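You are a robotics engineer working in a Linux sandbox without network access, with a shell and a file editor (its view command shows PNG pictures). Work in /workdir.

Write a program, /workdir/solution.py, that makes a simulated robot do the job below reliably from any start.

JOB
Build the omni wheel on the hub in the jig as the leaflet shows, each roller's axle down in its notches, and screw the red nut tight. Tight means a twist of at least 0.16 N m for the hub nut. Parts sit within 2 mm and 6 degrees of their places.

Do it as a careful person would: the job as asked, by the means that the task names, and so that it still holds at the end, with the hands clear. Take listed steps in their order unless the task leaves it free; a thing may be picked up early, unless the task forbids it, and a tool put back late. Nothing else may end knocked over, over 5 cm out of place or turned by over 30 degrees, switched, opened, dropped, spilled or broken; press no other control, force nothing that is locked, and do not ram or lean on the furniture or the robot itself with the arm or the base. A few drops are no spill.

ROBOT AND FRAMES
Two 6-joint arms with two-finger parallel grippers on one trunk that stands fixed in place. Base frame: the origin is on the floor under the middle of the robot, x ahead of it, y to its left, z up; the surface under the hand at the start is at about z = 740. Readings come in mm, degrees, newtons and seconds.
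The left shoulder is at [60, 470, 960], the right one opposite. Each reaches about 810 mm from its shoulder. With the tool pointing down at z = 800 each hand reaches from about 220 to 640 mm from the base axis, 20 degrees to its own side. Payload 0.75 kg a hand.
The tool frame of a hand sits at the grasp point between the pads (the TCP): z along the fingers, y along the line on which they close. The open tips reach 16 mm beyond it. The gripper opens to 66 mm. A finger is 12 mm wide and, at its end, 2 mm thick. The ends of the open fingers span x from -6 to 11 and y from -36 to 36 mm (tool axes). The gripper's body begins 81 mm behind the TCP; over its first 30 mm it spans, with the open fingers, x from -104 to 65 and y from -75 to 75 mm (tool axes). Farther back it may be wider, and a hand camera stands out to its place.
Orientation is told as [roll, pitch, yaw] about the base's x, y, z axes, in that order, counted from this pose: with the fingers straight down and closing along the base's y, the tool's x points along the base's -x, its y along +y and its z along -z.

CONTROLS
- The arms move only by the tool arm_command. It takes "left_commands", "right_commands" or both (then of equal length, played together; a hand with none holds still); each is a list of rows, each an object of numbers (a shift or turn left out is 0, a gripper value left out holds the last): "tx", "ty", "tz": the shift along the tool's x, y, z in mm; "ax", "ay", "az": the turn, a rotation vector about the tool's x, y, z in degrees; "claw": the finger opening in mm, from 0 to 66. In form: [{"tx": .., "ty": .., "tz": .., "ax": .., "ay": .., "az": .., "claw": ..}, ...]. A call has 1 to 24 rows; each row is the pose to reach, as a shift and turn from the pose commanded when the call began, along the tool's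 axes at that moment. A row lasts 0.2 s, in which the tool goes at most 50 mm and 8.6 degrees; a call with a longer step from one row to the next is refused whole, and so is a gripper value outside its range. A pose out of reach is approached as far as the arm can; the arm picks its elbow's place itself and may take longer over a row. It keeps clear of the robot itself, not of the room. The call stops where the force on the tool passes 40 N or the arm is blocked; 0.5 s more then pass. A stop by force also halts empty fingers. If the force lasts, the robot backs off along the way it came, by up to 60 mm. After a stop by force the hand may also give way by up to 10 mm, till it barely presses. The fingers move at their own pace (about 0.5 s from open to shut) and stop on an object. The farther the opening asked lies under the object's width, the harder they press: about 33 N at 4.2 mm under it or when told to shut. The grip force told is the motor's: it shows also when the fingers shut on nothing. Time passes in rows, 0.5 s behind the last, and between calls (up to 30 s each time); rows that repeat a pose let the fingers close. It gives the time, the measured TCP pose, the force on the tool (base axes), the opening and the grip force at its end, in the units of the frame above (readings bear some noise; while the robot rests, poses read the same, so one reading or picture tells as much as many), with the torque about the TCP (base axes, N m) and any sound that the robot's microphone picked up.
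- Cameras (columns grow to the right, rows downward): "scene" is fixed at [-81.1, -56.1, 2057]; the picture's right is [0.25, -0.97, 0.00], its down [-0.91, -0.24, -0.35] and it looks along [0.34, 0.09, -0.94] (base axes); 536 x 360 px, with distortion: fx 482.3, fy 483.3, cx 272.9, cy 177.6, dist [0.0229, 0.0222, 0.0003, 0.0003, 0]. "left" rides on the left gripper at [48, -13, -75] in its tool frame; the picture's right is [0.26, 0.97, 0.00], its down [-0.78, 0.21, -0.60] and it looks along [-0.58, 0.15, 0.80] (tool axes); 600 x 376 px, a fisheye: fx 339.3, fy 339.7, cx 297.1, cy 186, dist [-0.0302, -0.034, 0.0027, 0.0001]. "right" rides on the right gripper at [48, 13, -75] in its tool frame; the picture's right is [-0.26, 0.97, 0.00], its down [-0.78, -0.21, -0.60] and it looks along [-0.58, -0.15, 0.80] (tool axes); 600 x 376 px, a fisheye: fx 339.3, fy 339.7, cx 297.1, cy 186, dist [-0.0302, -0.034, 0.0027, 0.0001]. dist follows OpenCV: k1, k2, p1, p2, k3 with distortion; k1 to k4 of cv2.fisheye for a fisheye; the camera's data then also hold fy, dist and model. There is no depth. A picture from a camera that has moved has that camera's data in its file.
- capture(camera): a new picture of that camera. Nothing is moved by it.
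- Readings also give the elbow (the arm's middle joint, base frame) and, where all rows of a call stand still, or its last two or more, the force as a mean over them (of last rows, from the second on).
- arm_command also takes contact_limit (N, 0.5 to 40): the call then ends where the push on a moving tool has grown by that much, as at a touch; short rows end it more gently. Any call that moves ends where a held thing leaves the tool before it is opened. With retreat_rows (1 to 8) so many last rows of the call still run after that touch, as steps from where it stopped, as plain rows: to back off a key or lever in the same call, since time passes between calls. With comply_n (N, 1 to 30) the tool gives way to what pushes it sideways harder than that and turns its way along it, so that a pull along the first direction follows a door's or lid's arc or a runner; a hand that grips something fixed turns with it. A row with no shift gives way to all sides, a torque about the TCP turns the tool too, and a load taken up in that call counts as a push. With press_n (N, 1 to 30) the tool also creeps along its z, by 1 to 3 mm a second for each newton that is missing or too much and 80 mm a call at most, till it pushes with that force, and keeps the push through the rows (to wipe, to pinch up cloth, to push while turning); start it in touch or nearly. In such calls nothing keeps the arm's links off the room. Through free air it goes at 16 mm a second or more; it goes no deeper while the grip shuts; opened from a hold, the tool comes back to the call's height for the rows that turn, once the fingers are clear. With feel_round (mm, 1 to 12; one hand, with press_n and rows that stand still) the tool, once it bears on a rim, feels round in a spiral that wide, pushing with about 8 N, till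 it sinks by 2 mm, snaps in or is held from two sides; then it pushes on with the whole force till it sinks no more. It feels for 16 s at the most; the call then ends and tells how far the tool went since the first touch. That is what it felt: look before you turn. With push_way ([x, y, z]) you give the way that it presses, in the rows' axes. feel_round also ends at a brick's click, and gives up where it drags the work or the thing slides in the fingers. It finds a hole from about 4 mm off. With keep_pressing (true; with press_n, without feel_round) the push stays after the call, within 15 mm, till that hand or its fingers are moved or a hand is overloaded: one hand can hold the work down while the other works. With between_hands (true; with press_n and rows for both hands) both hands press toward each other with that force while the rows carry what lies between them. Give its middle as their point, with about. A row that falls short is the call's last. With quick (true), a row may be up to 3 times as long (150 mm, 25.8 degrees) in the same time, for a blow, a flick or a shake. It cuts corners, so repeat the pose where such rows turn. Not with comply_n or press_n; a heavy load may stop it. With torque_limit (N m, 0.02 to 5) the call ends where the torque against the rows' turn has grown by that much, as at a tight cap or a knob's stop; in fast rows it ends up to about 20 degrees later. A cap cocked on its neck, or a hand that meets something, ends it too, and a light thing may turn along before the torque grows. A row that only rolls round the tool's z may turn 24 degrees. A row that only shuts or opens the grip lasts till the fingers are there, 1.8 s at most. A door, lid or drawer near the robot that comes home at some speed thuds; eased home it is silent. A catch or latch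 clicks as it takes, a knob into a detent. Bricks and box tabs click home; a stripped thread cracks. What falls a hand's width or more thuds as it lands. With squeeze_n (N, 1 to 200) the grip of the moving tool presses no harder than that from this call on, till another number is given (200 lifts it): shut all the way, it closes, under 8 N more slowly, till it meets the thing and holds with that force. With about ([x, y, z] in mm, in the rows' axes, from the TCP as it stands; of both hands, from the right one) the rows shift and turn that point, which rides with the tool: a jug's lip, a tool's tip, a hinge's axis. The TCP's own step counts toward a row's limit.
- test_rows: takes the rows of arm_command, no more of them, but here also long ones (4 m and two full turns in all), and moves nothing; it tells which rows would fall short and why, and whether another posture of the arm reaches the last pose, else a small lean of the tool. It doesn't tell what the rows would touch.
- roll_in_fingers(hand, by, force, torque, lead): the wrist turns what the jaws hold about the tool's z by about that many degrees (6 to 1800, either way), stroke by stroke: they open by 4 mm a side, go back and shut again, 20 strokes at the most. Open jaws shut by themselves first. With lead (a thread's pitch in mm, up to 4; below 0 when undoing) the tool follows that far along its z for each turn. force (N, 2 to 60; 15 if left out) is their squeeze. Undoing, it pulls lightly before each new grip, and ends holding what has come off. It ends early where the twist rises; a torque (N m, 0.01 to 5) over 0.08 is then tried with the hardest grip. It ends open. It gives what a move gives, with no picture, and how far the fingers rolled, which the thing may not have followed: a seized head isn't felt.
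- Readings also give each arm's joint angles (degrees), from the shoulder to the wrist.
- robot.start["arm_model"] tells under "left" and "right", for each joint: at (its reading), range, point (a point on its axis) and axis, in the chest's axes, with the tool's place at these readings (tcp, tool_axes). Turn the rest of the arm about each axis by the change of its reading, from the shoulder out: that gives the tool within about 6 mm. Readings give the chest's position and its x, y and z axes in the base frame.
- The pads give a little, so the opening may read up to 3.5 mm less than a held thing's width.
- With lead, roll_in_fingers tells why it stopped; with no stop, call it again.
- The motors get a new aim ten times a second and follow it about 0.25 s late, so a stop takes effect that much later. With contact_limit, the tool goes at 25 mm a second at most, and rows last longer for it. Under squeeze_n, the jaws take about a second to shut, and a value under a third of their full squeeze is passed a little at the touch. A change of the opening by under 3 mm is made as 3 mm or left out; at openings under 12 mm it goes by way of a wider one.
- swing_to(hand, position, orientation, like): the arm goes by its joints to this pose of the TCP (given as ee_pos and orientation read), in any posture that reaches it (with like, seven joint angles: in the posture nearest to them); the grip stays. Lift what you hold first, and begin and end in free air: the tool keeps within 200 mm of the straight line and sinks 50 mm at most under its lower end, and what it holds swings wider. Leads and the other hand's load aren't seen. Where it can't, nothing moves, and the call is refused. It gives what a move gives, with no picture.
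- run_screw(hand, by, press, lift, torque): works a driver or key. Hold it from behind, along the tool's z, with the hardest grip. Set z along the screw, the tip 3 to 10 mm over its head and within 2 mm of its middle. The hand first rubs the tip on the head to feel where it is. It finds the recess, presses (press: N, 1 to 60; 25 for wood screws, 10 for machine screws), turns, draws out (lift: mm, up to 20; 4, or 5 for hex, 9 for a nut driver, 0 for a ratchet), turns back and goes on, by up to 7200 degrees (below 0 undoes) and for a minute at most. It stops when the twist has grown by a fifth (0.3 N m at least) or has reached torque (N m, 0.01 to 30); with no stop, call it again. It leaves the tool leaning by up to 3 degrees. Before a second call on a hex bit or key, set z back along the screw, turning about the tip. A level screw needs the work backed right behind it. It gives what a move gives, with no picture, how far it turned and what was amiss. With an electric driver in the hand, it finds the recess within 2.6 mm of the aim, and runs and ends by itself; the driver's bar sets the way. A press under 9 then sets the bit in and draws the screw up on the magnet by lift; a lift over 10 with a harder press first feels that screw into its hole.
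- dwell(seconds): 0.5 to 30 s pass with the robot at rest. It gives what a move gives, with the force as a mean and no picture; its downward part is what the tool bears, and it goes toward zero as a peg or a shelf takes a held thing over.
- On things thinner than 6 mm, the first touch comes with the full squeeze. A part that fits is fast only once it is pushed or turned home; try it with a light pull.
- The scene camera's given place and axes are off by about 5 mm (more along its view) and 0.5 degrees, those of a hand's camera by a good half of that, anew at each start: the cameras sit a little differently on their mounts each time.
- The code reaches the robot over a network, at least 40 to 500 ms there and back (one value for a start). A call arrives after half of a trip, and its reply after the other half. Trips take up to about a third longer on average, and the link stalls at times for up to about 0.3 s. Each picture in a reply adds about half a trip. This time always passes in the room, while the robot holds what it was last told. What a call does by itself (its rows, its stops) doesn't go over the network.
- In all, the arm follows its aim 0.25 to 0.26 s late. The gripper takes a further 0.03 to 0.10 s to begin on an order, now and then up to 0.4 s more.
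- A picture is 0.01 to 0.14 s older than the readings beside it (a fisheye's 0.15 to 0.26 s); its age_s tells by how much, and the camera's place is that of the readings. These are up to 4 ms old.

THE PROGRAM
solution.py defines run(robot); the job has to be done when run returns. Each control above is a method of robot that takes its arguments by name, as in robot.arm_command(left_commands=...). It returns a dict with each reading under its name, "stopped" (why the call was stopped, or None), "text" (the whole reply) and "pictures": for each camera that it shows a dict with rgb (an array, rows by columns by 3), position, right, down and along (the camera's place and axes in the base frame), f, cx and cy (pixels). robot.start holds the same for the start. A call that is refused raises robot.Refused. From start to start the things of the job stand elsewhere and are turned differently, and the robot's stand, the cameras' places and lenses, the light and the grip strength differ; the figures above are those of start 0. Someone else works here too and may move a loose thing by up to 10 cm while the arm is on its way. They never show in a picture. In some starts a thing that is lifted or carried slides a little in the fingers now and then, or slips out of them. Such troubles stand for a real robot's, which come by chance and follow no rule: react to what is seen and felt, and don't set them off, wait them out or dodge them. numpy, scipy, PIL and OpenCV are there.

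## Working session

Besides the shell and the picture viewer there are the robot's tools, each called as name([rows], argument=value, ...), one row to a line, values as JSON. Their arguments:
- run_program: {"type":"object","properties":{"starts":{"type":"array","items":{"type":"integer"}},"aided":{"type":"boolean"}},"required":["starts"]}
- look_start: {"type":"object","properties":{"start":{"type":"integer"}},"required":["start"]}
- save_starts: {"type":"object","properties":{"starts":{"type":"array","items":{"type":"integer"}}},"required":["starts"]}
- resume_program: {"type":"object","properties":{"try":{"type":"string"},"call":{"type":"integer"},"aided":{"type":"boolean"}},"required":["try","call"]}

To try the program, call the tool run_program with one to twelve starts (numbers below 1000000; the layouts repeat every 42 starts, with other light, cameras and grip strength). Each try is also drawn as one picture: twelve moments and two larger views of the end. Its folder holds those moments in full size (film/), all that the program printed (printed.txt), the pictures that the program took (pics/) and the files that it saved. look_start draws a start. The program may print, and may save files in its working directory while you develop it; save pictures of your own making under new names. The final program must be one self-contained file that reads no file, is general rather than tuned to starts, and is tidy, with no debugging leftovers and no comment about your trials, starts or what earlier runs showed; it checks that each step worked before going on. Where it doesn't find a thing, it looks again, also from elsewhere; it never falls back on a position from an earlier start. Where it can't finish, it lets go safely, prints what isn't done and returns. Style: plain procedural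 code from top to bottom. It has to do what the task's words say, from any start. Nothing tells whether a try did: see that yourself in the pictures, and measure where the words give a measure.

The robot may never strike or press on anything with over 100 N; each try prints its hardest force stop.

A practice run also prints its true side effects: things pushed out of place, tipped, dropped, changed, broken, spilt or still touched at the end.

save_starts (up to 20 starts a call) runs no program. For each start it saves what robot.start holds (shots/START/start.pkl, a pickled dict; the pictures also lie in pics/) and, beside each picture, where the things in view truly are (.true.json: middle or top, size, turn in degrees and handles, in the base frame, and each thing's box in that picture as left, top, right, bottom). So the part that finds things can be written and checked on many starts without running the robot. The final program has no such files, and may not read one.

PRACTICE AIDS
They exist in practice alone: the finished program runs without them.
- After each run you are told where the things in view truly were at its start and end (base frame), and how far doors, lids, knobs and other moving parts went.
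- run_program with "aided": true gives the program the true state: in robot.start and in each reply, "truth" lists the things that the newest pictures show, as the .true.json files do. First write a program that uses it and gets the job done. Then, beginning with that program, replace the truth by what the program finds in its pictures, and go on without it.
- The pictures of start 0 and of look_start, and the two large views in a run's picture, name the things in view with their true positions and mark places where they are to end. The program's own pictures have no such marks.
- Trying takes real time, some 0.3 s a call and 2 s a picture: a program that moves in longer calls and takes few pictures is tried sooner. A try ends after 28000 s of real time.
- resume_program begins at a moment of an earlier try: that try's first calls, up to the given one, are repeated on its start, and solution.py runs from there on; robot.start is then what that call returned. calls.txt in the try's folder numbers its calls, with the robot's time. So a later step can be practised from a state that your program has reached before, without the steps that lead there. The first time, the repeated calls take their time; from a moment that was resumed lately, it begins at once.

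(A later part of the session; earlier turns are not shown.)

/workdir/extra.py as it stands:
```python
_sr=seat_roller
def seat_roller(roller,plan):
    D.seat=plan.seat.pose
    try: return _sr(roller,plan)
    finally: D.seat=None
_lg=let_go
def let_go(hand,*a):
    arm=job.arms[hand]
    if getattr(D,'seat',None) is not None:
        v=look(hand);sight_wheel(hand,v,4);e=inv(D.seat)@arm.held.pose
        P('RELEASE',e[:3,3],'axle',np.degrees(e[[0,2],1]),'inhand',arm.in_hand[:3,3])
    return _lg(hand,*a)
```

```bash
cd /workdir && python3 rep.py '032*'; sed -n '1,200p' runs/032_start18/log.txt | grep -v "nudge\|fit " | cut -c1-170 | head -70; python3 mk.py 9 13 runs/031_start8/ck9.pkl
```

```text
032_start18 372:examine-F 379:examine-F 386:examine-F 408:take-F 427:put_down |10 |11 |12 |13 strokes 11
 366     0 locate roller
 366     0  examine roller[ 192. -196.  752.] 50
 368   450   travel left <[ 172.4  590.3 1010.5] y-127.1 t4.6> err [1.5 1.  2.2] [ 0.4 -0.2  0. ] j [ 45. -25. 120.   0.  85.  -0.] True
 371   464   travel right <[ 220.2 -188.9  810.5] y-1.5 t25.0> err [ 1.2 -0.4 -0.6] [-0.3 -0.1 -0.2] j [  49.   35.  102.   19.   65. -142.] True
 372   464  -> False
 372   464  survey
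 375   481   travel right <[ 179.  -587.4 1006.6] y135.7 t3.6> err [ 0.2 -1.6  1.6] [-0.2 -0.3  0.3] j [-45. -25. 120.   0.  85.  -1.] True
 376   481  examine roller[192. -56. 752.] 75
 378   490   travel right <[221.1 -50.  837.5] y-0.5 t15.0> err [-1.3 -1.4 -0.1] [-0.2 -0.1 -0. ] j [  63.   43.   76.   15.   69. -123.] True
 379   490  -> False
 379   490  survey
 381   501   travel right <[ 179.  -587.4 1006.6] y135.7 t3.6> err [ 0.4 -1.8  2.1] [-0.3 -0.4 -0.1] j [-45. -25. 120.   0.  85.  -0.] True
 382   501  examine roller[ 194. -144.  752.] 50
 385   514   travel right <[ 222.2 -136.9  810.5] y-1.5 t25.0> err [ 0.4 -2.4 -2. ] [-0.1 -0.4  0.1] j [  54.   40.   92.   20.   67. -137.] True
 386   514  -> False
 386   514  survey
 389   531   travel right <[ 179.  -587.4 1006.6] y135.7 t3.6> err [ 1.  -2.2  2.1] [-0.2 -0.5  0.2] j [-46. -25. 120.   0.  85.  -1.] True
 390   531  examine roller[522. 186. 752.] 75
 392   538   travel left <[509.4 193.3 841.4] y150.0 t5.0> err [-0.4 -1.1  0.6] [ 0.1  0.1 -0.2] j [-33.  52.  58.   4.  67.   4.] True
 393   538  -> True
 393   538 -> roller[515. 181. 752.]
 393   538 plan_move roller[515. 181. 752.] [.] -> plan(left 2.7 w24 None)
 393   538 take roller[515. 181. 752.] plan(left 2.7 w24 None)
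 394   546  travel left <[525.4 199.8 803.7] y115.7 t24.7> err [-0.7  1.3 -2.1] [ 0.5  0.1 -0.1] j [-23.  64.  47. -20.  75.  58.] True
 396   548  travel left <[523.7 196.8 797. ] y113.7 t28.1> err [-1.2  2.2 -4.1] [0.6 0.6 0. ] j [-22.  66.  44. -23.  78.  62.] True
 402   553  glide left [513.2 180.5 755.9] [-0.2 -0.4 -0.9] 8 -> 8.6
 405   556  glide left [513.2 180.5 755.9] [-0.2 -0.4 -0.9] 0.3 -> 1.0
 406   557  set_claw left 0 -> None
 407   558  set_claw left 42.5 -> None
 408   560  move_straight left [ 6.5 13.2 26.1] -> True
 408   560 -> False
 408   560 locate roller
 408   560  survey
 410   567   travel left <[ 172.4  590.3 1011.9] y-127.1 t4.6> err [1.2 0.7 1.6] [ 0.4 -0.2  0. ] j [ 45. -25. 120.   0.  85.  -0.] True
 411   567  examine roller[522. 186. 752.] 50
 413   574   travel left <[515.6 189.7 816.9] y150.0 t5.0> err [-4.   0.4 -0.7] [ 0.1  0.5 -0. ] j [-33.  55.  58.   4.  64.   4.] True
 414   574  -> True
 414   574 -> roller[515. 182. 752.]
 414   574 plan_move roller[515. 182. 752.] [.] -> plan(left 3.6 w28 None)
 414   574 take roller[515. 182. 752.] plan(left 3.6 w28 None)
 415   581  travel left <[525.5 193.  799. ] y166.7 t16.2> err [-0.6  1.8 -2. ] [ 0.4  0.1 -0.4] j [-26.  66.  42. -11.  78.  -3.] True
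 422   586  glide left [513.  180.3 750.1] [-0.1 -0.2 -1. ] 8 -> 6.2
 424   587  glide left [513.  180.3 750.1] [-0.1 -0.2 -1. ] 0.3 -> 0.8
 425   590  set_claw left 0 -> None
 426   591  move_straight left [ 0.  0. 25.] -> True
 427   591 -> True
 427   591 put_down left <[282. -70. 752.] y0.0 t0.0>
 429   600  travel left <[282.  -65.6 781.4] y49.7 t28.4> err [2.1 0.1 0.6] [-0.1 -0.2  0.2] j [-61.  60.  59. -25.  48.  89.] True
 437   606  glide left [282. -70. 752.] [-0. -0. -1.] -14 -> -7.4
 437   606  let_go left
 438   607   set_claw left 47.3 -> None
 439   609   move_straight left [ 0.  0. 32.] -> True
 439   609 locate roller
 439   609  survey
 441   618   travel left <[ 172.4  590.3 1010.4] y-127.1 t4.6> err [1.2 2.  2.6] [ 0.4 -0.2 -0.2] j [ 45. -25. 119.   0.  85.   0.] True
 442   618  examine roller[286. -70. 752.] 50
 444   627   travel right <[282.3 -76.4 816.9] y-120.0 t5.0> err [-0.6 -3.4 -0.9] [-0.5  0.3 -0.1] j [59. 38. 90.  4. 46. -3.] True
 445   627  -> True
 445   627 -> roller[286. -71. 752.]
 445   627 plan_move roller[286. -71. 752.] [.] -> plan(right 0.2 w24 <[423.2   1.1 783.3] y-44.9 t0.1>)
 445   627 take roller[286. -71. 752.] plan(right 0.2 w24 <[423.2   1.1 783.3] y-44.9 t0.1>)
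 446   630  travel right <[286.4 -74.4 799.3] y-88.7 t8.6> err [0.4 0.7 2.8] [ 0.3 -0.3  0.3] j [ 57.  39.  92.  12.  40. -43.] True
 452   634  glide right [288.9 -70.4 748.1] [-0.   0.2 -1. ] 8 -> 8.5
 455   636  glide right [288.9 -70.4 748.1] [-0.   0.2 -1. ] 0.3 -> 0.7
 456   638  set_claw right 0 -> None
 457   640  move_straight right [ 0.  0. 25.] -> True
```

resume_program(try="031_start8", call=340, aided=true)

```text
start 8: the program ran to its end; ended at 832 s after 250 calls; force stops 0; side effects: none; picture: runs/033_start8/film.png
truly, at the start (base frame, mm): notched plate middle [287.0, -245.0, 747.0], turned 32.0 degrees; star plate middle [489.0, -96.0, 748.0], turned -155.0 degrees; rubber roller middle [366.0, 195.0, 761.0], turned 24.0 degrees; rubber roller middle [530.0, 160.0, 752.0], turned 175.0 degrees; rubber roller middle [461.0, 244.0, 761.0], turned -73.0 degrees; rubber roller middle [362.0, 364.0, 752.0], turned 84.0 degrees; rubber roller middle [297.0, 102.0, 752.0], turned 143.0 degrees; rubber roller middle [209.0, 95.0, 752.0], turned 153.0 degrees; rubber roller middle [543.0, 218.0, 752.0], turned 6.0 degrees; rubber roller middle [448.0, 361.0, 752.0], turned 54.0 degrees; hub nut middle [467.0, 109.0, 747.0], turned -173.0 degrees; wheel hub middle [390.0, 80.0, 782.0], turned -90.0 degrees; parts board middle [364.0, 239.0, 746.0], turned -88.0 degrees; red plug middle [436.0, -341.0, 746.0], turned -90.0 degrees; red lead middle [343.0, -365.0, 743.0]; leaflet middle [689.0, 152.0, 873.0], turned -88.0 degrees
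truly, at the end (base frame, mm): notched plate middle [390.0, 80.0, 779.0], turned 179.0 degrees; star plate middle [390.0, 80.0, 795.0], turned -91.0 degrees; rubber roller middle [340.0, 81.0, 784.0], turned -2.0 degrees; rubber roller middle [355.0, 117.0, 784.0], turned 134.0 degrees; rubber roller middle [388.0, 31.0, 784.0], turned 89.0 degrees; rubber roller middle [425.0, 44.0, 784.0], turned 133.0 degrees; rubber roller middle [354.0, 46.0, 784.0], turned -136.0 degrees; rubber roller middle [426.0, 115.0, 784.0], turned 44.0 degrees; rubber roller middle [392.0, 130.0, 784.0], turned 89.0 degrees; rubber roller middle [440.0, 80.0, 784.0], turned -1.0 degrees; hub nut middle [390.0, 80.0, 812.0], turned -136.0 degrees; black lead middle [338.0, -470.0, 743.0]; black plug middle [437.0, -494.0, 746.0], turned -90.0 degrees; red lead middle [343.0, -365.0, 743.0]; black plug middle [437.0, -446.0, 746.0], turned -90.0 degrees; red plug middle [436.0, -389.0, 746.0], turned -90.0 degrees
ck 10 call 382 t 458
ck 11 call 428 t 519
ck 12 call 588 t 824
ck 13 call 590 t 832
```

```bash
cd /workdir && python3 rep.py '033*'; python3 mk.py 0 13
```

```text
033_start8 |10 |11 |12 |13 strokes 10
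```

run_program(starts=[20,21,22,23,24,25,28,30,31], aided=true)

```text
start 20: the program ran to its end; ended at 1233 s after 757 calls; force stops 0; side effects: none; picture: runs/034_start20/film.png
truly, at the start (base frame, mm): notched plate middle [471.0, -266.0, 747.0], turned -13.0 degrees; star plate middle [361.0, -72.0, 748.0], turned -178.0 degrees; rubber roller middle [312.0, 258.0, 752.0], turned 140.0 degrees; rubber roller middle [510.0, 50.0, 752.0], turned 28.0 degrees; rubber roller middle [681.0, 190.0, 752.0], turned 164.0 degrees; rubber roller middle [574.0, -59.0, 752.0], turned -122.0 degrees; rubber roller middle [572.0, -160.0, 752.0], turned 112.0 degrees; rubber roller middle [555.0, 111.0, 761.0], turned 59.0 degrees; rubber roller middle [354.0, 141.0, 761.0], turned -154.0 degrees; rubber roller middle [553.0, 258.0, 752.0], turned 150.0 degrees; hub nut middle [488.0, -131.0, 747.0], turned -14.0 degrees; parts board middle [480.0, 155.0, 746.0], turned -90.0 degrees; wheel hub middle [490.0, -20.0, 782.0], turned -90.0 degrees; red lead middle [443.0, -465.0, 743.0]
truly, at the end (base frame, mm): notched plate middle [490.0, -20.0, 779.0], turned 90.0 degrees; star plate middle [490.0, -20.0, 795.0], turned 90.0 degrees; rubber roller middle [491.0, 30.0, 784.0], turned 90.0 degrees; rubber roller middle [455.0, -55.0, 784.0], turned 45.0 degrees; rubber roller middle [440.0, -20.0, 784.0], turned 179.0 degrees; rubber roller middle [525.0, -56.0, 784.0], turned -45.0 degrees; rubber roller middle [491.0, -70.0, 784.0], turned 90.0 degrees; rubber roller middle [540.0, -20.0, 784.0], turned 1.0 degrees; rubber roller middle [525.0, 16.0, 784.0], turned -135.0 degrees; rubber roller middle [456.0, 16.0, 784.0],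 turned -45.0 degrees; hub nut middle [490.0, -20.0, 812.0], turned 52.0 degrees; black lead middle [439.0, -570.0, 743.0]; red lead middle [443.0, -465.0, 743.0]; black plug middle [537.0, -594.0, 746.0], turned -90.0 degrees; black plug middle [537.0, -546.0, 746.0], turned -90.0 degrees
ck 1 call 18 t 46
ck 2 call 62 t 109
ck 3 call 103 t 174
ck 4 call 138 t 219
ck 5 call 206 t 332
ck 6 call 246 t 379
ck 7 call 308 t 477
ck 8 call 343 t 522
ck 9 call 382 t 576
ck 10 call 425 t 641
ck 11 call 473 t 721
ck 12 call 755 t 1225
ck 13 call 757 t 1233

start 21: the program ran to its end; ended at 858 s after 673 calls; force stops 0; side effects: none; picture: runs/034_start21/film.png
truly, at the start (base frame, mm): notched plate middle [340.0, -233.0, 747.0], turned -52.0 degrees; star plate middle [526.0, -231.0, 748.0], turned -89.0 degrees; rubber roller middle [414.0, 112.0, 752.0], turned -86.0 degrees; rubber roller middle [579.0, 223.0, 752.0], turned -92.0 degrees; rubber roller middle [574.0, 113.0, 752.0], turned -124.0 degrees; rubber roller middle [254.0, 201.0, 752.0], turned -171.0 degrees; rubber roller middle [321.0, 331.0, 752.0], turned -84.0 degrees; rubber roller middle [531.0, -28.0, 752.0], turned -79.0 degrees; rubber roller middle [452.0, 300.0, 752.0], turned -70.0 degrees; rubber roller middle [511.0, 108.0, 752.0], turned 164.0 degrees; hub nut middle [315.0, 41.0, 747.0], turned 20.0 degrees; wheel hub middle [440.0, 30.0, 782.0], turned -90.0 degrees; parts board middle [418.0, 216.0, 746.0], turned -91.0 degrees; leaflet middle [745.0, 16.0, 873.0], turned -81.0 degrees; red plug middle [487.0, -391.0, 746.0], turned -90.0 degrees; red lead middle [393.0, -415.0, 743.0]
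truly, at the end (base frame, mm): notched plate middle [440.0, 30.0, 779.0], turned -91.0 degrees; star plate middle [440.0, 30.0, 795.0], turned -91.0 degrees; rubber roller middle [475.0, 65.0, 784.0], turned -135.0 degrees; rubber roller middle [490.0, 30.0, 784.0], turned 179.0 degrees; rubber roller middle [404.0, -4.0, 784.0], turned -136.0 degrees; rubber roller middle [439.0, -19.0, 784.0], turned 89.0 degrees; rubber roller middle [440.0, 80.0, 784.0], turned -91.0 degrees; rubber roller middle [475.0, -5.0, 784.0], turned -46.0 degrees; rubber roller middle [405.0, 66.0, 784.0], turned 134.0 degrees; rubber roller middle [390.0, 32.0, 784.0], turned 179.0 degrees; hub nut middle [440.0, 30.0, 812.0], turned 90.0 degrees; black lead middle [389.0, -520.0, 743.0]; red lead middle [393.0, -415.0, 743.0]; black plug middle [487.0, -544.0, 746.0], turned -90.0 degrees; black plug middle [487.0, -496.0, 746.0], turned -90.0 degrees; red plug middle [487.0, -439.0, 746.0], turned -90.0 degrees
ck 1 call 18 t 43
ck 2 call 64 t 98
ck 3 call 103 t 148
ck 4 call 161 t 201
ck 5 call 201 t 245
ck 6 call 250 t 292
ck 7 call 285 t 326
ck 8 call 327 t 363
ck 9 call 363 t 395
ck 10 call 402 t 433
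ck 11 call 452 t 495
ck 12 call 671 t 850
ck 13 call 673 t 858

start 22: the program ran to its end; ended at 1229 s after 770 calls; force stops 0; side effects: none; picture: runs/034_start22/film.png
truly, at the start (base frame, mm): notched plate middle [378.0, -258.0, 747.0], turned -130.0 degrees; star plate middle [560.0, -224.0, 748.0], turned -70.0 degrees; rubber roller middle [310.0, 185.0, 752.0], turned 34.0 degrees; rubber roller middle [617.0, 208.0, 752.0], turned -33.0 degrees; rubber roller middle [586.0, -23.0, 752.0], turned 120.0 degrees; rubber roller middle [429.0, 4.0, 752.0], turned 105.0 degrees; rubber roller middle [389.0, -43.0, 752.0], turned 81.0 degrees; rubber roller middle [630.0, -113.0, 752.0], turned 68.0 degrees; rubber roller middle [602.0, 94.0, 761.0], turned 94.0 degrees; rubber roller middle [328.0, -87.0, 752.0], turned 123.0 degrees; hub nut middle [317.0, -25.0, 747.0], turned -25.0 degrees; wheel hub middle [490.0, -70.0, 782.0], turned -90.0 degrees; parts board middle [480.0, 105.0, 746.0], turned -90.0 degrees
truly, at the end (base frame, mm): notched plate middle [490.0, -70.0, 779.0], turned 179.0 degrees; star plate middle [490.0, -70.0, 795.0], turned -91.0 degrees; rubber roller middle [526.0, -35.0, 784.0], turned -136.0 degrees; rubber roller middle [492.0, -20.0, 784.0], turned -91.0 degrees; rubber roller middle [454.0, -105.0, 784.0], turned 43.0 degrees; rubber roller middle [524.0, -107.0, 784.0], turned 134.0 degrees; rubber roller middle [489.0, -120.0, 784.0], turned 88.0 degrees; rubber roller middle [540.0, -71.0, 784.0], turned 179.0 degrees; rubber roller middle [440.0, -68.0, 784.0], turned 179.0 degrees; rubber roller middle [456.0, -34.0, 784.0], turned 134.0 degrees; hub nut middle [490.0, -70.0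, 812.0], turned -23.0 degrees; black lead middle [438.0, -620.0, 743.0]; red lead middle [443.0, -515.0, 743.0]; black plug middle [537.0, -596.0, 746.0], turned -90.0 degrees; red plug middle [536.0, -539.0, 746.0], turned -90.0 degrees; black plug middle [537.0, -644.0, 746.0], turned -90.0 degrees
ck 1 call 18 t 48
ck 2 call 69 t 121
ck 3 call 102 t 162
ck 4 call 140 t 220
ck 5 call 205 t 320
ck 6 call 277 t 435
ck 7 call 321 t 488
ck 8 call 367 t 540
ck 9 call 403 t 583
ck 10 call 462 t 668
ck 11 call 537 t 790
ck 12 call 768 t 1220
ck 13 call 770 t 1229

start 23: the program ran to its end; ended at 1170 s after 726 calls; force stops 0; side effects: none; picture: runs/034_start23/film.png
truly, at the start (base frame, mm): notched plate middle [328.0, -248.0, 747.0], turned 162.0 degrees; star plate middle [510.0, -334.0, 748.0], turned -19.0 degrees; rubber roller middle [318.0, -116.0, 752.0], turned -55.0 degrees; rubber roller middle [339.0, -62.0, 752.0], turned -70.0 degrees; rubber roller middle [535.0, 225.0, 752.0], turned 89.0 degrees; rubber roller middle [265.0, 40.0, 752.0], turned -93.0 degrees; rubber roller middle [553.0, 0.0, 752.0], turned -154.0 degrees; rubber roller middle [392.0, 230.0, 752.0], turned 162.0 degrees; rubber roller middle [561.0, -147.0, 752.0], turned 39.0 degrees; rubber roller middle [407.0, -6.0, 752.0], turned -42.0 degrees; hub nut middle [267.0, -53.0, 747.0], turned -107.0 degrees; parts board middle [430.0, 105.0, 746.0], turned -90.0 degrees; wheel hub middle [440.0, -70.0, 782.0], turned -90.0 degrees; red lead middle [393.0, -515.0, 743.0]; red plug middle [486.0, -491.0, 746.0], turned -90.0 degrees; leaflet middle [739.0, 1.0, 873.0], turned -82.0 degrees
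truly, at the end (base frame, mm): notched plate middle [440.0, -70.0, 779.0], turned 179.0 degrees; star plate middle [440.0, -70.0, 795.0], turned -1.0 degrees; rubber roller middle [474.0, -107.0, 784.0], turned -46.0 degrees; rubber roller middle [438.0, -120.0, 784.0], turned -91.0 degrees; rubber roller middle [440.0, -20.0, 784.0], turned 89.0 degrees; rubber roller middle [390.0, -69.0, 784.0], turned -1.0 degrees; rubber roller middle [476.0, -36.0, 784.0], turned -136.0 degrees; rubber roller middle [405.0, -35.0, 784.0], turned 134.0 degrees; rubber roller middle [490.0, -72.0, 784.0], turned 179.0 degrees; rubber roller middle [403.0, -104.0, 784.0], turned 44.0 degrees; hub nut middle [440.0, -70.0, 812.0], turned 6.0 degrees; black lead middle [388.0, -620.0, 743.0]; red lead middle [393.0, -515.0, 743.0]; black plug middle [487.0, -596.0, 746.0], turned -90.0 degrees; red plug middle [486.0, -539.0, 746.0], turned -90.0 degrees; black plug middle [487.0, -644.0, 746.0], turned -90.0 degrees
ck 1 call 18 t 48
ck 2 call 62 t 114
ck 3 call 110 t 177
ck 4 call 184 t 318
ck 5 call 228 t 381
ck 6 call 307 t 501
ck 7 call 351 t 562
ck 8 call 414 t 640
ck 9 call 461 t 698
ck 10 call 496 t 739
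ck 11 call 543 t 802
ck 12 call 723 t 1154
ck 13 call 726 t 1170

start 24: the program ran to its end; ended at 808 s after 661 calls; force stops 0; side effects: none; picture: runs/034_start24/film.png
truly, at the start (base frame, mm): notched plate middle [341.0, -190.0, 747.0], turned -112.0 degrees; star plate middle [515.0, -181.0, 748.0], turned 136.0 degrees; rubber roller middle [560.0, 73.0, 752.0], turned -27.0 degrees; rubber roller middle [263.0, -63.0, 752.0], turned 168.0 degrees; rubber roller middle [528.0, 302.0, 752.0], turned 90.0 degrees; rubber roller middle [549.0, -60.0, 752.0], turned -64.0 degrees; rubber roller middle [324.0, 64.0, 752.0], turned 88.0 degrees; rubber roller middle [274.0, 84.0, 752.0], turned -173.0 degrees; rubber roller middle [548.0, 16.0, 752.0], turned -5.0 degrees; rubber roller middle [457.0, 102.0, 752.0], turned 27.0 degrees; hub nut middle [363.0, -47.0, 747.0], turned 88.0 degrees; wheel hub middle [440.0, 30.0, 782.0], turned -90.0 degrees; parts board middle [430.0, 205.0, 746.0], turned -90.0 degrees; leaflet middle [720.0, -42.0, 873.0], turned -93.0 degrees; red lead middle [393.0, -415.0, 743.0]; red plug middle [486.0, -391.0, 746.0], turned -90.0 degrees
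truly, at the end (base frame, mm): notched plate middle [440.0, 30.0, 779.0], turned -180.0 degrees; star plate middle [440.0, 29.0, 795.0], turned -179.0 degrees; rubber roller middle [440.0, 79.0, 784.0], turned -90.0 degrees; rubber roller middle [406.0, -6.0, 784.0], turned -135.0 degrees; rubber roller middle [405.0, 65.0, 784.0], turned -45.0 degrees; rubber roller middle [476.0, -5.0, 784.0], turned -45.0 degrees; rubber roller middle [475.0, 65.0, 784.0], turned 45.0 degrees; rubber roller middle [441.0, -20.0, 784.0], turned 90.0 degrees; rubber roller middle [391.0, 30.0, 784.0], turned 0.0 degrees; rubber roller middle [490.0, 29.0, 784.0], turned 0.0 degrees; hub nut middle [468.0, -78.0, 747.0], turned -113.0 degrees; wheel hub middle [440.0, 30.0, 782.0], turned -90.0 degrees; parts board middle [430.0, 205.0, 746.0], turned -90.0 degrees; leaflet middle [720.0, -42.0, 873.0], turned -93.0 degrees; black lead middle [388.0, -520.0, 743.0]; red lead middle [393.0, -415.0, 743.0]
ck 1 call 18 t 45
ck 2 call 87 t 144
ck 3 call 150 t 195
ck 4 call 190 t 246
ck 5 call 254 t 309
ck 6 call 293 t 360
ck 7 call 353 t 429
ck 8 call 388 t 461
ck 9 call 435 t 503
ck 10 call 478 t 557
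ck 11 call 528 t 612
y(Rob(robot))
         ~~~~^^^^^^^^^^^^
  File "solution.py", line 1801, in body
    steps[k]();checkpoint(k+1)
    ~~~~~~~~^^
  File "solution.py", line 1798, in <lambda>
    steps=[lambda:prepare(robot),mount_notched_plate]+[mount_roller]*8+[lambda:(mount_rollers(),mount_star_plate()),lambda:mount_nut(),clear_hands]
                                                                                                                           ~~~~~~~~~^^
  File "solution.py", line 1674, in mount_nut
    nut = bring(NUT, [seat], start_nut)
  File "solution.py", line 1500, in bring
    raise Trouble("the %s would not go into place" % model.name)
<run_path>.Trouble: the nut would not go into place

start 25: the program ran to its end; ended at 1083 s after 737 calls; force stops 0; side effects: none; picture: runs/034_start25/film.png
truly, at the start (base frame, mm): notched plate middle [357.0, -240.0, 747.0], turned -80.0 degrees; star plate middle [510.0, -302.0, 748.0], turned 91.0 degrees; rubber roller middle [535.0, 14.0, 754.0], turned 8.0 degrees; rubber roller middle [320.0, 33.0, 761.0], turned -164.0 degrees; rubber roller middle [276.0, 229.0, 752.0], turned -84.0 degrees; rubber roller middle [473.0, 218.0, 752.0], turned 48.0 degrees; rubber roller middle [266.0, -41.0, 752.0], turned 101.0 degrees; rubber roller middle [525.0, -105.0, 752.0], turned -167.0 degrees; rubber roller middle [523.0, -44.0, 752.0], turned -31.0 degrees; rubber roller middle [509.0, -173.0, 752.0], turned 40.0 degrees; hub nut middle [327.0, -106.0, 747.0], turned -3.0 degrees; parts board middle [429.0, 89.0, 746.0], turned -88.0 degrees; wheel hub middle [440.0, -70.0, 782.0], turned -90.0 degrees; leaflet middle [739.0, -49.0, 873.0], turned -81.0 degrees
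truly, at the end (base frame, mm): notched plate middle [440.0, -70.0, 779.0], turned -92.0 degrees; star plate middle [440.0, -70.0, 795.0], turned 88.0 degrees; rubber roller middle [477.0, -37.0, 784.0], turned -137.0 degrees; rubber roller middle [406.0, -34.0, 784.0], turned 133.0 degrees; rubber roller middle [474.0, -106.0, 784.0], turned -47.0 degrees; rubber roller middle [443.0, -20.0, 784.0], turned 88.0 degrees; rubber roller middle [390.0, -68.0, 784.0], turned 178.0 degrees; rubber roller middle [438.0, -120.0, 784.0], turned -92.0 degrees; rubber roller middle [490.0, -72.0, 784.0], turned -3.0 degrees; rubber roller middle [404.0, -104.0, 784.0], turned -137.0 degrees; hub nut middle [440.0, -70.0, 812.0], turned 144.0 degrees; black lead middle [388.0, -620.0, 743.0]; red lead middle [393.0, -515.0, 743.0]; black plug middle [487.0, -596.0, 746.0], turned -90.0 degrees; red plug middle [486.0, -539.0, 746.0], turned -90.0 degrees; black plug middle [487.0, -644.0, 746.0], turned -90.0 degrees
ck 1 call 18 t 46
ck 2 call 68 t 124
ck 3 call 146 t 218
ck 4 call 216 t 290
ck 5 call 284 t 372
ck 6 call 322 t 421
ck 7 call 369 t 491
ck 8 call 420 t 544
ck 9 call 464 t 589
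ck 10 call 532 t 692
ck 11 call 573 t 744
ck 12 call 734 t 1068
ck 13 call 737 t 1083

start 28: the program ran to its end; ended at 1047 s after 797 calls; force stops 0; side effects: none; picture: runs/034_start28/film.png
truly, at the start (base frame, mm): notched plate middle [405.0, -195.0, 747.0], turned -90.0 degrees; star plate middle [579.0, -158.0, 748.0], turned 26.0 degrees; rubber roller middle [446.0, -95.0, 752.0], turned -27.0 degrees; rubber roller middle [328.0, -104.0, 752.0], turned -108.0 degrees; rubber roller middle [535.0, 263.0, 752.0], turned 44.0 degrees; rubber roller middle [591.0, 272.0, 752.0], turned -118.0 degrees; rubber roller middle [548.0, 122.0, 761.0], turned 144.0 degrees; rubber roller middle [399.0, 44.0, 752.0], turned 23.0 degrees; rubber roller middle [469.0, 265.0, 752.0], turned -114.0 degrees; rubber roller middle [401.0, 216.0, 761.0], turned 74.0 degrees; hub nut middle [315.0, -8.0, 747.0], turned 145.0 degrees; wheel hub middle [490.0, -20.0, 782.0], turned -90.0 degrees; parts board middle [480.0, 155.0, 746.0], turned -90.0 degrees
truly, at the end (base frame, mm): notched plate middle [490.0, -20.0, 779.0], turned -2.0 degrees; star plate middle [490.0, -20.0, 795.0], turned -1.0 degrees; rubber roller middle [487.0, -70.0, 784.0], turned -92.0 degrees; rubber roller middle [523.0, -57.0, 784.0], turned 133.0 degrees; rubber roller middle [456.0, 17.0, 784.0], turned 134.0 degrees; rubber roller middle [491.0, 30.0, 784.0], turned -92.0 degrees; rubber roller middle [440.0, -18.0, 784.0], turned -2.0 degrees; rubber roller middle [539.0, -22.0, 784.0], turned -2.0 degrees; rubber roller middle [525.0, 14.0, 784.0], turned -137.0 degrees; rubber roller middle [453.0, -54.0, 784.0], turned -137.0 degrees; hub nut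 middle [490.0, -20.0, 812.0], turned 132.0 degrees; black lead middle [439.0, -570.0, 743.0]; red lead middle [443.0, -465.0, 743.0]; black plug middle [537.0, -594.0, 746.0], turned -90.0 degrees; black plug middle [537.0, -546.0, 746.0], turned -90.0 degrees
ck 1 call 18 t 44
ck 2 call 62 t 98
ck 3 call 99 t 141
ck 4 call 133 t 176
ck 5 call 171 t 220
ck 6 call 208 t 258
ck 7 call 254 t 308
ck 8 call 364 t 448
ck 9 call 402 t 487
ck 10 call 448 t 530
ck 11 call 492 t 580
ck 12 call 795 t 1039
ck 13 call 797 t 1047

start 30: the program ran to its end; ended at 1213 s after 932 calls; force stops 0; side effects: none; picture: runs/034_start30/film.png
truly, at the start (base frame, mm): notched plate middle [382.0, -282.0, 747.0], turned -105.0 degrees; star plate middle [560.0, -283.0, 748.0], turned 55.0 degrees; rubber roller middle [441.0, 97.0, 755.0], turned -1.0 degrees; rubber roller middle [308.0, 204.0, 752.0], turned -137.0 degrees; rubber roller middle [459.0, -158.0, 752.0], turned 161.0 degrees; rubber roller middle [404.0, -117.0, 752.0], turned -146.0 degrees; rubber roller middle [425.0, 72.0, 752.0], turned -9.0 degrees; rubber roller middle [630.0, 62.0, 752.0], turned 166.0 degrees; rubber roller middle [668.0, 250.0, 752.0], turned -74.0 degrees; rubber roller middle [617.0, -41.0, 752.0], turned -110.0 degrees; hub nut middle [334.0, -136.0, 747.0], turned -16.0 degrees; wheel hub middle [490.0, -20.0, 782.0], turned -90.0 degrees; parts board middle [479.0, 177.0, 746.0], turned -89.0 degrees
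truly, at the end (base frame, mm): notched plate middle [490.0, -20.0, 779.0], turned -1.0 degrees; star plate middle [490.0, -20.0, 795.0], turned 89.0 degrees; rubber roller middle [492.0, 29.0, 784.0], turned 89.0 degrees; rubber roller middle [489.0, -70.0, 784.0], turned 89.0 degrees; rubber roller middle [524.0, -57.0, 784.0], turned 134.0 degrees; rubber roller middle [440.0, -20.0, 784.0], turned 179.0 degrees; rubber roller middle [540.0, -22.0, 784.0], turned -1.0 degrees; rubber roller middle [456.0, 16.0, 784.0], turned 134.0 degrees; rubber roller middle [526.0, 14.0, 784.0], turned -136.0 degrees; rubber roller middle [454.0, -56.0, 784.0], turned -136.0 degrees; hub nut middle [490.0, -20.0, 812.0], turned -40.0 degrees; black lead middle [438.0, -570.0, 743.0]; red lead middle [443.0, -465.0, 743.0]
ck 1 call 18 t 44
ck 2 call 70 t 128
ck 3 call 111 t 174
ck 4 call 197 t 278
ck 5 call 250 t 325
ck 6 call 312 t 402
ck 7 call 378 t 484
ck 8 call 442 t 566
ck 9 call 490 t 606
ck 10 call 554 t 657
ck 11 call 626 t 736
ck 12 call 930 t 1205
ck 13 call 932 t 1213

start 31: the program ran to its end; ended at 1060 s after 830 calls; force stops 0; side effects: none; picture: runs/034_start31/film.png
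truly, at the start (base frame, mm): notched plate middle [357.0, -169.0, 747.0], turned 85.0 degrees; star plate middle [515.0, -255.0, 748.0], turned 80.0 degrees; rubber roller middle [271.0, 255.0, 752.0], turned 36.0 degrees; rubber roller middle [309.0, 313.0, 752.0], turned 53.0 degrees; rubber roller middle [440.0, 222.0, 761.0], turned 20.0 degrees; rubber roller middle [456.0, 139.0, 761.0], turned -148.0 degrees; rubber roller middle [586.0, 185.0, 752.0], turned -131.0 degrees; rubber roller middle [369.0, 306.0, 752.0], turned -39.0 degrees; rubber roller middle [582.0, 305.0, 752.0], turned -39.0 degrees; rubber roller middle [299.0, -28.0, 752.0], turned -175.0 degrees; hub nut middle [538.0, 53.0, 747.0], turned -98.0 degrees; wheel hub middle [440.0, 30.0, 782.0], turned -90.0 degrees; parts board middle [432.0, 201.0, 746.0], turned -91.0 degrees; leaflet middle [738.0, -69.0, 873.0], turned -89.0 degrees; red lead middle [393.0, -415.0, 743.0]; red plug middle [486.0, -391.0, 746.0], turned -90.0 degrees
truly, at the end (base frame, mm): notched plate middle [440.0, 30.0, 779.0], turned 179.0 degrees; star plate middle [440.0, 30.0, 795.0], turned 179.0 degrees; rubber roller middle [390.0, 32.0, 784.0], turned -1.0 degrees; rubber roller middle [489.0, 29.0, 784.0], turned 178.0 degrees; rubber roller middle [474.0, -5.0, 784.0], turned 134.0 degrees; rubber roller middle [476.0, 64.0, 784.0], turned -136.0 degrees; rubber roller middle [403.0, -4.0, 784.0], turned -136.0 degrees; rubber roller middle [441.0, 80.0, 784.0], turned -91.0 degrees; rubber roller middle [406.0, 66.0, 784.0], turned 134.0 degrees; rubber roller middle [438.0, -20.0, 784.0], turned 89.0 degrees; hub nut middle [440.0, 30.0, 812.0], turned 8.0 degrees; black lead middle [388.0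, -520.0, 743.0]; red lead middle [393.0, -415.0, 743.0]; black plug middle [487.0, -544.0, 746.0], turned -90.0 degrees; black plug middle [487.0, -496.0, 746.0], turned -90.0 degrees; red plug middle [486.0, -439.0, 746.0], turned -90.0 degrees
ck 1 call 18 t 44
ck 2 call 60 t 95
ck 3 call 98 t 138
ck 4 call 137 t 183
ck 5 call 177 t 222
ck 6 call 224 t 261
ck 7 call 289 t 315
ck 8 call 324 t 348
ck 9 call 380 t 415
ck 10 call 418 t 459
ck 11 call 509 t 568
ck 12 call 828 t 1052
ck 13 call 830 t 1060
```

```bash
cd /workdir && python3 rep.py '034*'; grep -n "checkpoint 11" -A400 runs/034_start24/log.txt | grep -v "nudge" | cut -c1-190 | head -70
```

```text
034_start20 |1 18:fetch_from |2 |3 |4 155:put_down |5 |6 264:put_down 268:!!the held thing left the tool [] |7 |8 |9 |10 |11 |12 |13 strokes 22
034_start21 |1 18:fetch_from |2 |3 |4 |5 |6 |7 |8 |9 |10 |11 |12 |13 strokes 13
034_start22 |1 18:fetch_from |2 |3 |4 153:put_down |5 223:put_down |6 |7 |8 |9 |10 471:examine-F 518:plate_is_down-F 518:press_plat |11 |12 |13 strokes 16
034_start23 |1 18:fetch_from |2 |3 130:!!the held thing left the tool [] 131:hover-F 131:seat_roller-F 136:examine-F 138:seek_on_wh 143:take-F 145:examine-F |4 |5 246:put_down |6 |7 |8 |9 |10 |11 |12 |13 strokes 9
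034_start24 |1 18:fetch_from 42:!!the held thing left the tool [] 43:take-F |2 121:short8.5 |3 |4 |5 |6 307:put_down |7 |8 |9 |10 |11 570:sightnut-F 572:sightnut-F 572:screw_nut-F 574:seek_on_wh 576:take-F 580:take-F 596:!!the held thing left the tool [] 597:take-F 600:examine-F 602:seek_on_wh 602:?-F 604:seek_on_wh 604:?-F 606:seek_on_wh 608:take-F 612:take-F 616:take-F 620:take-F 624:take-F 628:take-F 645:!!the held thing left the tool [] 646:take-F 649:examine-F 651:seek_on_wh 651:?-F 653:seek_on_wh 653:?-F 655:seek_on_wh 657:take-F 661:take-F strokes 1
034_start25 |1 18:fetch_from |2 82:put_down 123:short7.3 |3 |4 218:take-F 230:put_down |5 |6 |7 |8 |9 482:put_down |10 |11 |12 |13 strokes 10
034_start28 |1 18:fetch_from |2 |3 |4 |5 |6 |7 260:examine-F 299:short17.4 319:short6.3 321:seat_roller-F 321:put_down |8 |9 |10 |11 |12 |13 strokes 22
034_start30 |1 18:fetch_from |2 |3 125:!!the held thing left the tool [] 126:!!swing_to stopped (right hand): the held thing left the tool  128:take-F 143:put_down |4 |5 266:put_down |6 327:put_down |7 393:seat_roller-F 393:put_down |8 |9 |10 580:!!the held thing left the tool [] 581:seat_plate-F |11 |12 |13 strokes 22
034_start31 |1 18:fetch_from |2 |3 |4 |5 |6 |7 |8 |9 |10 461:seat_plate-F 461:put_down |11 |12 |13 strokes 20
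915: 528   612 === checkpoint 11
916- 528   612 locate nut
917- 528   612 -> nut[371. -51. 740.]
918- 528   612 plan_move nut[371. -51. 740.] [.] -> plan(left 1.2 w32 <[444.1  32.2 802.4] y0.3 t0.1>)
919- 528   612 take nut[371. -51. 740.] plan(left 1.2 w32 <[444.1  32.2 802.4] y0.3 t0.1>)
920- 530   621  travel right <[ 183.2 -584.3 1012.5] y134.0 t2.0> err [ 1.3 -0.   1. ] [-0.1 -0.2  0.3] j [-45. -25. 120.   0.  85.  -0.] True
921- 532   630  travel left <[361.3 -44.8 795.4] y150.1 t16.7> err [-1.6 -1.8  1.9] [-0.1  0.  -0. ] j [-65.  63.  48.  16.  54. -43.] True
922- 533   630  fit nut #533 111 0.88 d [-10.5   0.8   1.1] own [-9.5 -4.6  1.4] rot [-1.   2.4 -0. ]
923- 534   632  travel left <[354.5 -45.2 790. ] y150.3 t14.3> err [-2.4  0.7 -2.1] [ 0.3  0.4 -0.2] j [-65.  64.  48.  13.  56. -41.] True
924- 535   632  fit nut #535 111 0.88 d [ 1.1  1.  -1. ] own [ 0.5  1.4 -0.9] rot [ 0.2 -0.7 -0. ]
929- 539   635  glide left [362.  -49.  745.3] [ 0.2 -0.1 -1. ] 8 -> 8.4
933- 542   637  glide left [362.  -49.  745.3] [ 0.2 -0.1 -1. ] 0.3 -> 0.1
934- 543   639  set_claw left 0 -> None
935- 544   641  move_straight left [ 0.  0. 25.] -> True
936- 545   641  fit nut #545 79 0.69 d [ 0.2 -0.   0.7] own [0.2 0.1 0.7] rot [-1.7  1.5 -0. ]
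937- 545   641 -> True
938- 545   641 start_nut nut[361. -49. 762.] plan(left 1.2 w32 <[444.1  32.2 802.4] y0.3 t0.1>)
939- 545   641  hover left <[444.1  32.2 812.2] y6.3 t0.1> 16
940- 546   645   travel left <[444.5  31.7 860.6] y-174.2 t15.5> err [-1.2 -1.   1.1] [-0.3  0.4  0.2] j [-56.  60.  41.  18.  72. -67.] True
941- 547   645   fit star plate #547 215 0.88 d [-2.5 -3.3  3.4] own [-2.5 -3.3  3.4] rot [-1.2 -0.1  0.1]
942- 547   645   fit nut #547 77 0.67 d [ 0.3  0.1 -2.4] own [ 0.3  0.1 -2.4] rot [-0.3  1.7  0. ]
943- 548   646   travel left <[443.5  31.4 850.9] y-174.3 t17.2> err [-1.7 -0.5 -7.1] [ 0.1  0.5 -0. ] j [-57.  60.  45.  20.  67. -70.] True
944- 549   646   fit star plate #549 186 0.92 d [-0.8 -0.8  0.5] own [-0.8 -0.8  0.5] rot [-0.2  0.1 -0.3]
945- 549   646   fit nut #549 74 0.64 d [ 0.5  0.1 -0.4] own [ 0.5  0.1 -0.4] rot [ 0.3 -1.3 -0. ]
946- 549   646  -> True
947- 549   646  line_up left <[444.1  32.2 802.4] y0.3 t0.1> 15.3 [0.8 0.8]
951- 552   649   glide left [444.1  32.2 802.4] [-0. -0. -1.] 16.3 -> 16.9
952- 553   649   fit star plate #553 190 0.94 d [ 0.2  0.  -0.3] own [ 0.2  0.  -0.3] rot [0. 0. 0.]
953- 553   649   fit nut #553 77 0.67 d [ 0.6  0.2 -0.5] own [ 0.6  0.1 -0.5] rot [ 0.6 -1.8 -0. ]
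955- 555   650   fit star plate #555 184 0.93 d [-0.1 -0.2  0.1] own [-0.1 -0.2  0.1] rot [-0.  0. -0.]
956- 555   650   fit nut #555 77 0.68 d [-0.1 -0.   0.1] own [-0.1 -0.   0.1] rot [ 0.7 -0.  -0. ]
957- 555   650  -> True
964- 561   656  glide left [444.1  32.2 802.4] [-0. -0. -1.] 5.3 -> 10.7
965- 562   656  fit star plate #562 180 0.91 d [ 0.1  0.  -0.3] own [ 0.1  0.  -0.3] rot [ 0.1  0.1 -0. ]
966- 562   656  fit nut #562 80 0.71 d [ 0.4  0.1 -0.3] own [ 0.4  0.1 -0.3] rot [ 1.1 -1.6 -0. ]
967- 563   657   set_claw left 0 -> None
968- 566   665   set_claw left 50 -> None
969- 567   666   move_straight left [ 0.  0. 20.] -> True
970- 567   666  turn_nut left .. -> False
971- 567   666 -> True
972- 567   666 screw_nut nut[444.  32. 813.] <[444.1  32.2 802.4] y0.3 t0.1>
973- 569   673  travel left <[446.   32.  851.4] y174.3 t5.1> err [ 1.1 -0.3 -0.5] [-0.1  0.1  0.1] j [-52.  63.  36.   6.  75. -48.] True
974- 570   673   fit star plate #570 213 0.90 d [ 1.6  4.  -1.9] own [ 1.7  4.  -1.9] rot [0.9 0.2 1.6]
975- 570   673   fit nut #570 21 0.17 d [-0.   0.2 -5.5] own [-0.   0.2 -5.5] rot [-0.5  0.2  0. ]
976- 570   673  sight_nut left nut[444.  32. 813.] <[444.1  32.2 802.4] y0.3 t0.1> -> False
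977- 571   675  travel left <[446.   32.  868.4] y174.3 t5.1> err [-1.9 -0.6 -2.2] [ 0.2  0.5 -0. ] j [-52.  63.  33.   7.  79. -49.] True
978- 572   675   fit star plate #572 290 0.95 d [ 0.3  0.3 -0. ] own [ 0.3  0.3 -0. ] rot [ 0.1 -0.1  0.2]
979- 572   675   fit nut #572 22 0.18 d [-0.1  0.2 -2.7] own [-0.1  0.2 -2.7] rot [-0.3 -0.2  0. ]
980- 572   675  sight_nut left nut[444.  32. 813.] <[444.1  32.2 802.4] y0.3 t0.1> -> False
981- 572   675 -> False
982- 573   678 travel left <[433.9  49.9 885.4] y120.0 t10.0> err [-0.5 -1.  -1. ] [0.1 0.2 0. ] j [-50.  50.  53.   2.  64.   8.] True
983- 574   678 seek_on_wheel left . nut[444.  32. 794.]
984- 574   678  fit star plate #574 306 0.94 d [-0.6  0.6 -0.3] own [-0.6  0.6 -0.3] rot [-0.3  0.3 -0.4]
985- 574   678  fit nut #574 77 0.67 d [-3.6  4.2  2.8] own [-3.6  4.2  2.8] rot [1.5 0.6 0. ]
986- 574   678 -> True
987- 574   678 locate nut
988- 574   678 -> nut[441.  36. 797.]
989- 574   678 plan_move nut[441.  36. 797.] [.] -> plan(left 4.8 w32 <[444.1  32.2 802.4] y0.3 t0.1>)
990- 574   678 take nut[441.  36. 797.] plan(left 4.8 w32 <[444.1  32.2 802.4] y0.3 t0.1>)
991- 575   681  travel left <[431.7  46.  852.6] y130.1 t18.5> err [ 1.  -1.3  2.6] [-0.1 -0.  -0. ] j [-51.  47.  67.   5.  45.  -5.] True
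992- 576   681  fit nut #576 59 0.54 d [-4.3 -2.  -1.3] own [-1.2 -4.6 -1.3] rot [-0.5  1.6 -0. ]
993- 576   681 -> False
994- 576   681 locate nut
995- 576   681  examine nut[441.  36. 797.] 50
996- 577   683   travel left <[436.8  42.8 862.1] y120.0 t5.0> err [-1.2 -0.4  1.1] [0.1 0.  0.2] j [-50.  57.  45.   2.  71.   8.] True
997- 578   683   fit nut #578 83 0.73 d [ 0.8 -0.6 -1.6] own [ 1.   0.2 -1.5] rot [-0.2 -0.   0. ]
998- 578   683  -> True
999- 578   683 -> nut[441.  36. 797.]
1000- 578   683 plan_move nut[441.  36. 797.] [.] -> plan(left 5.7 w32 <[444.1  32.2 802.4] y0.3 t0.1>)
1001- 578   683 take nut[441.  36. 797.] plan(left 5.7 w32 <[444.1  32.2 802.4] y0.3 t0.1>)
```

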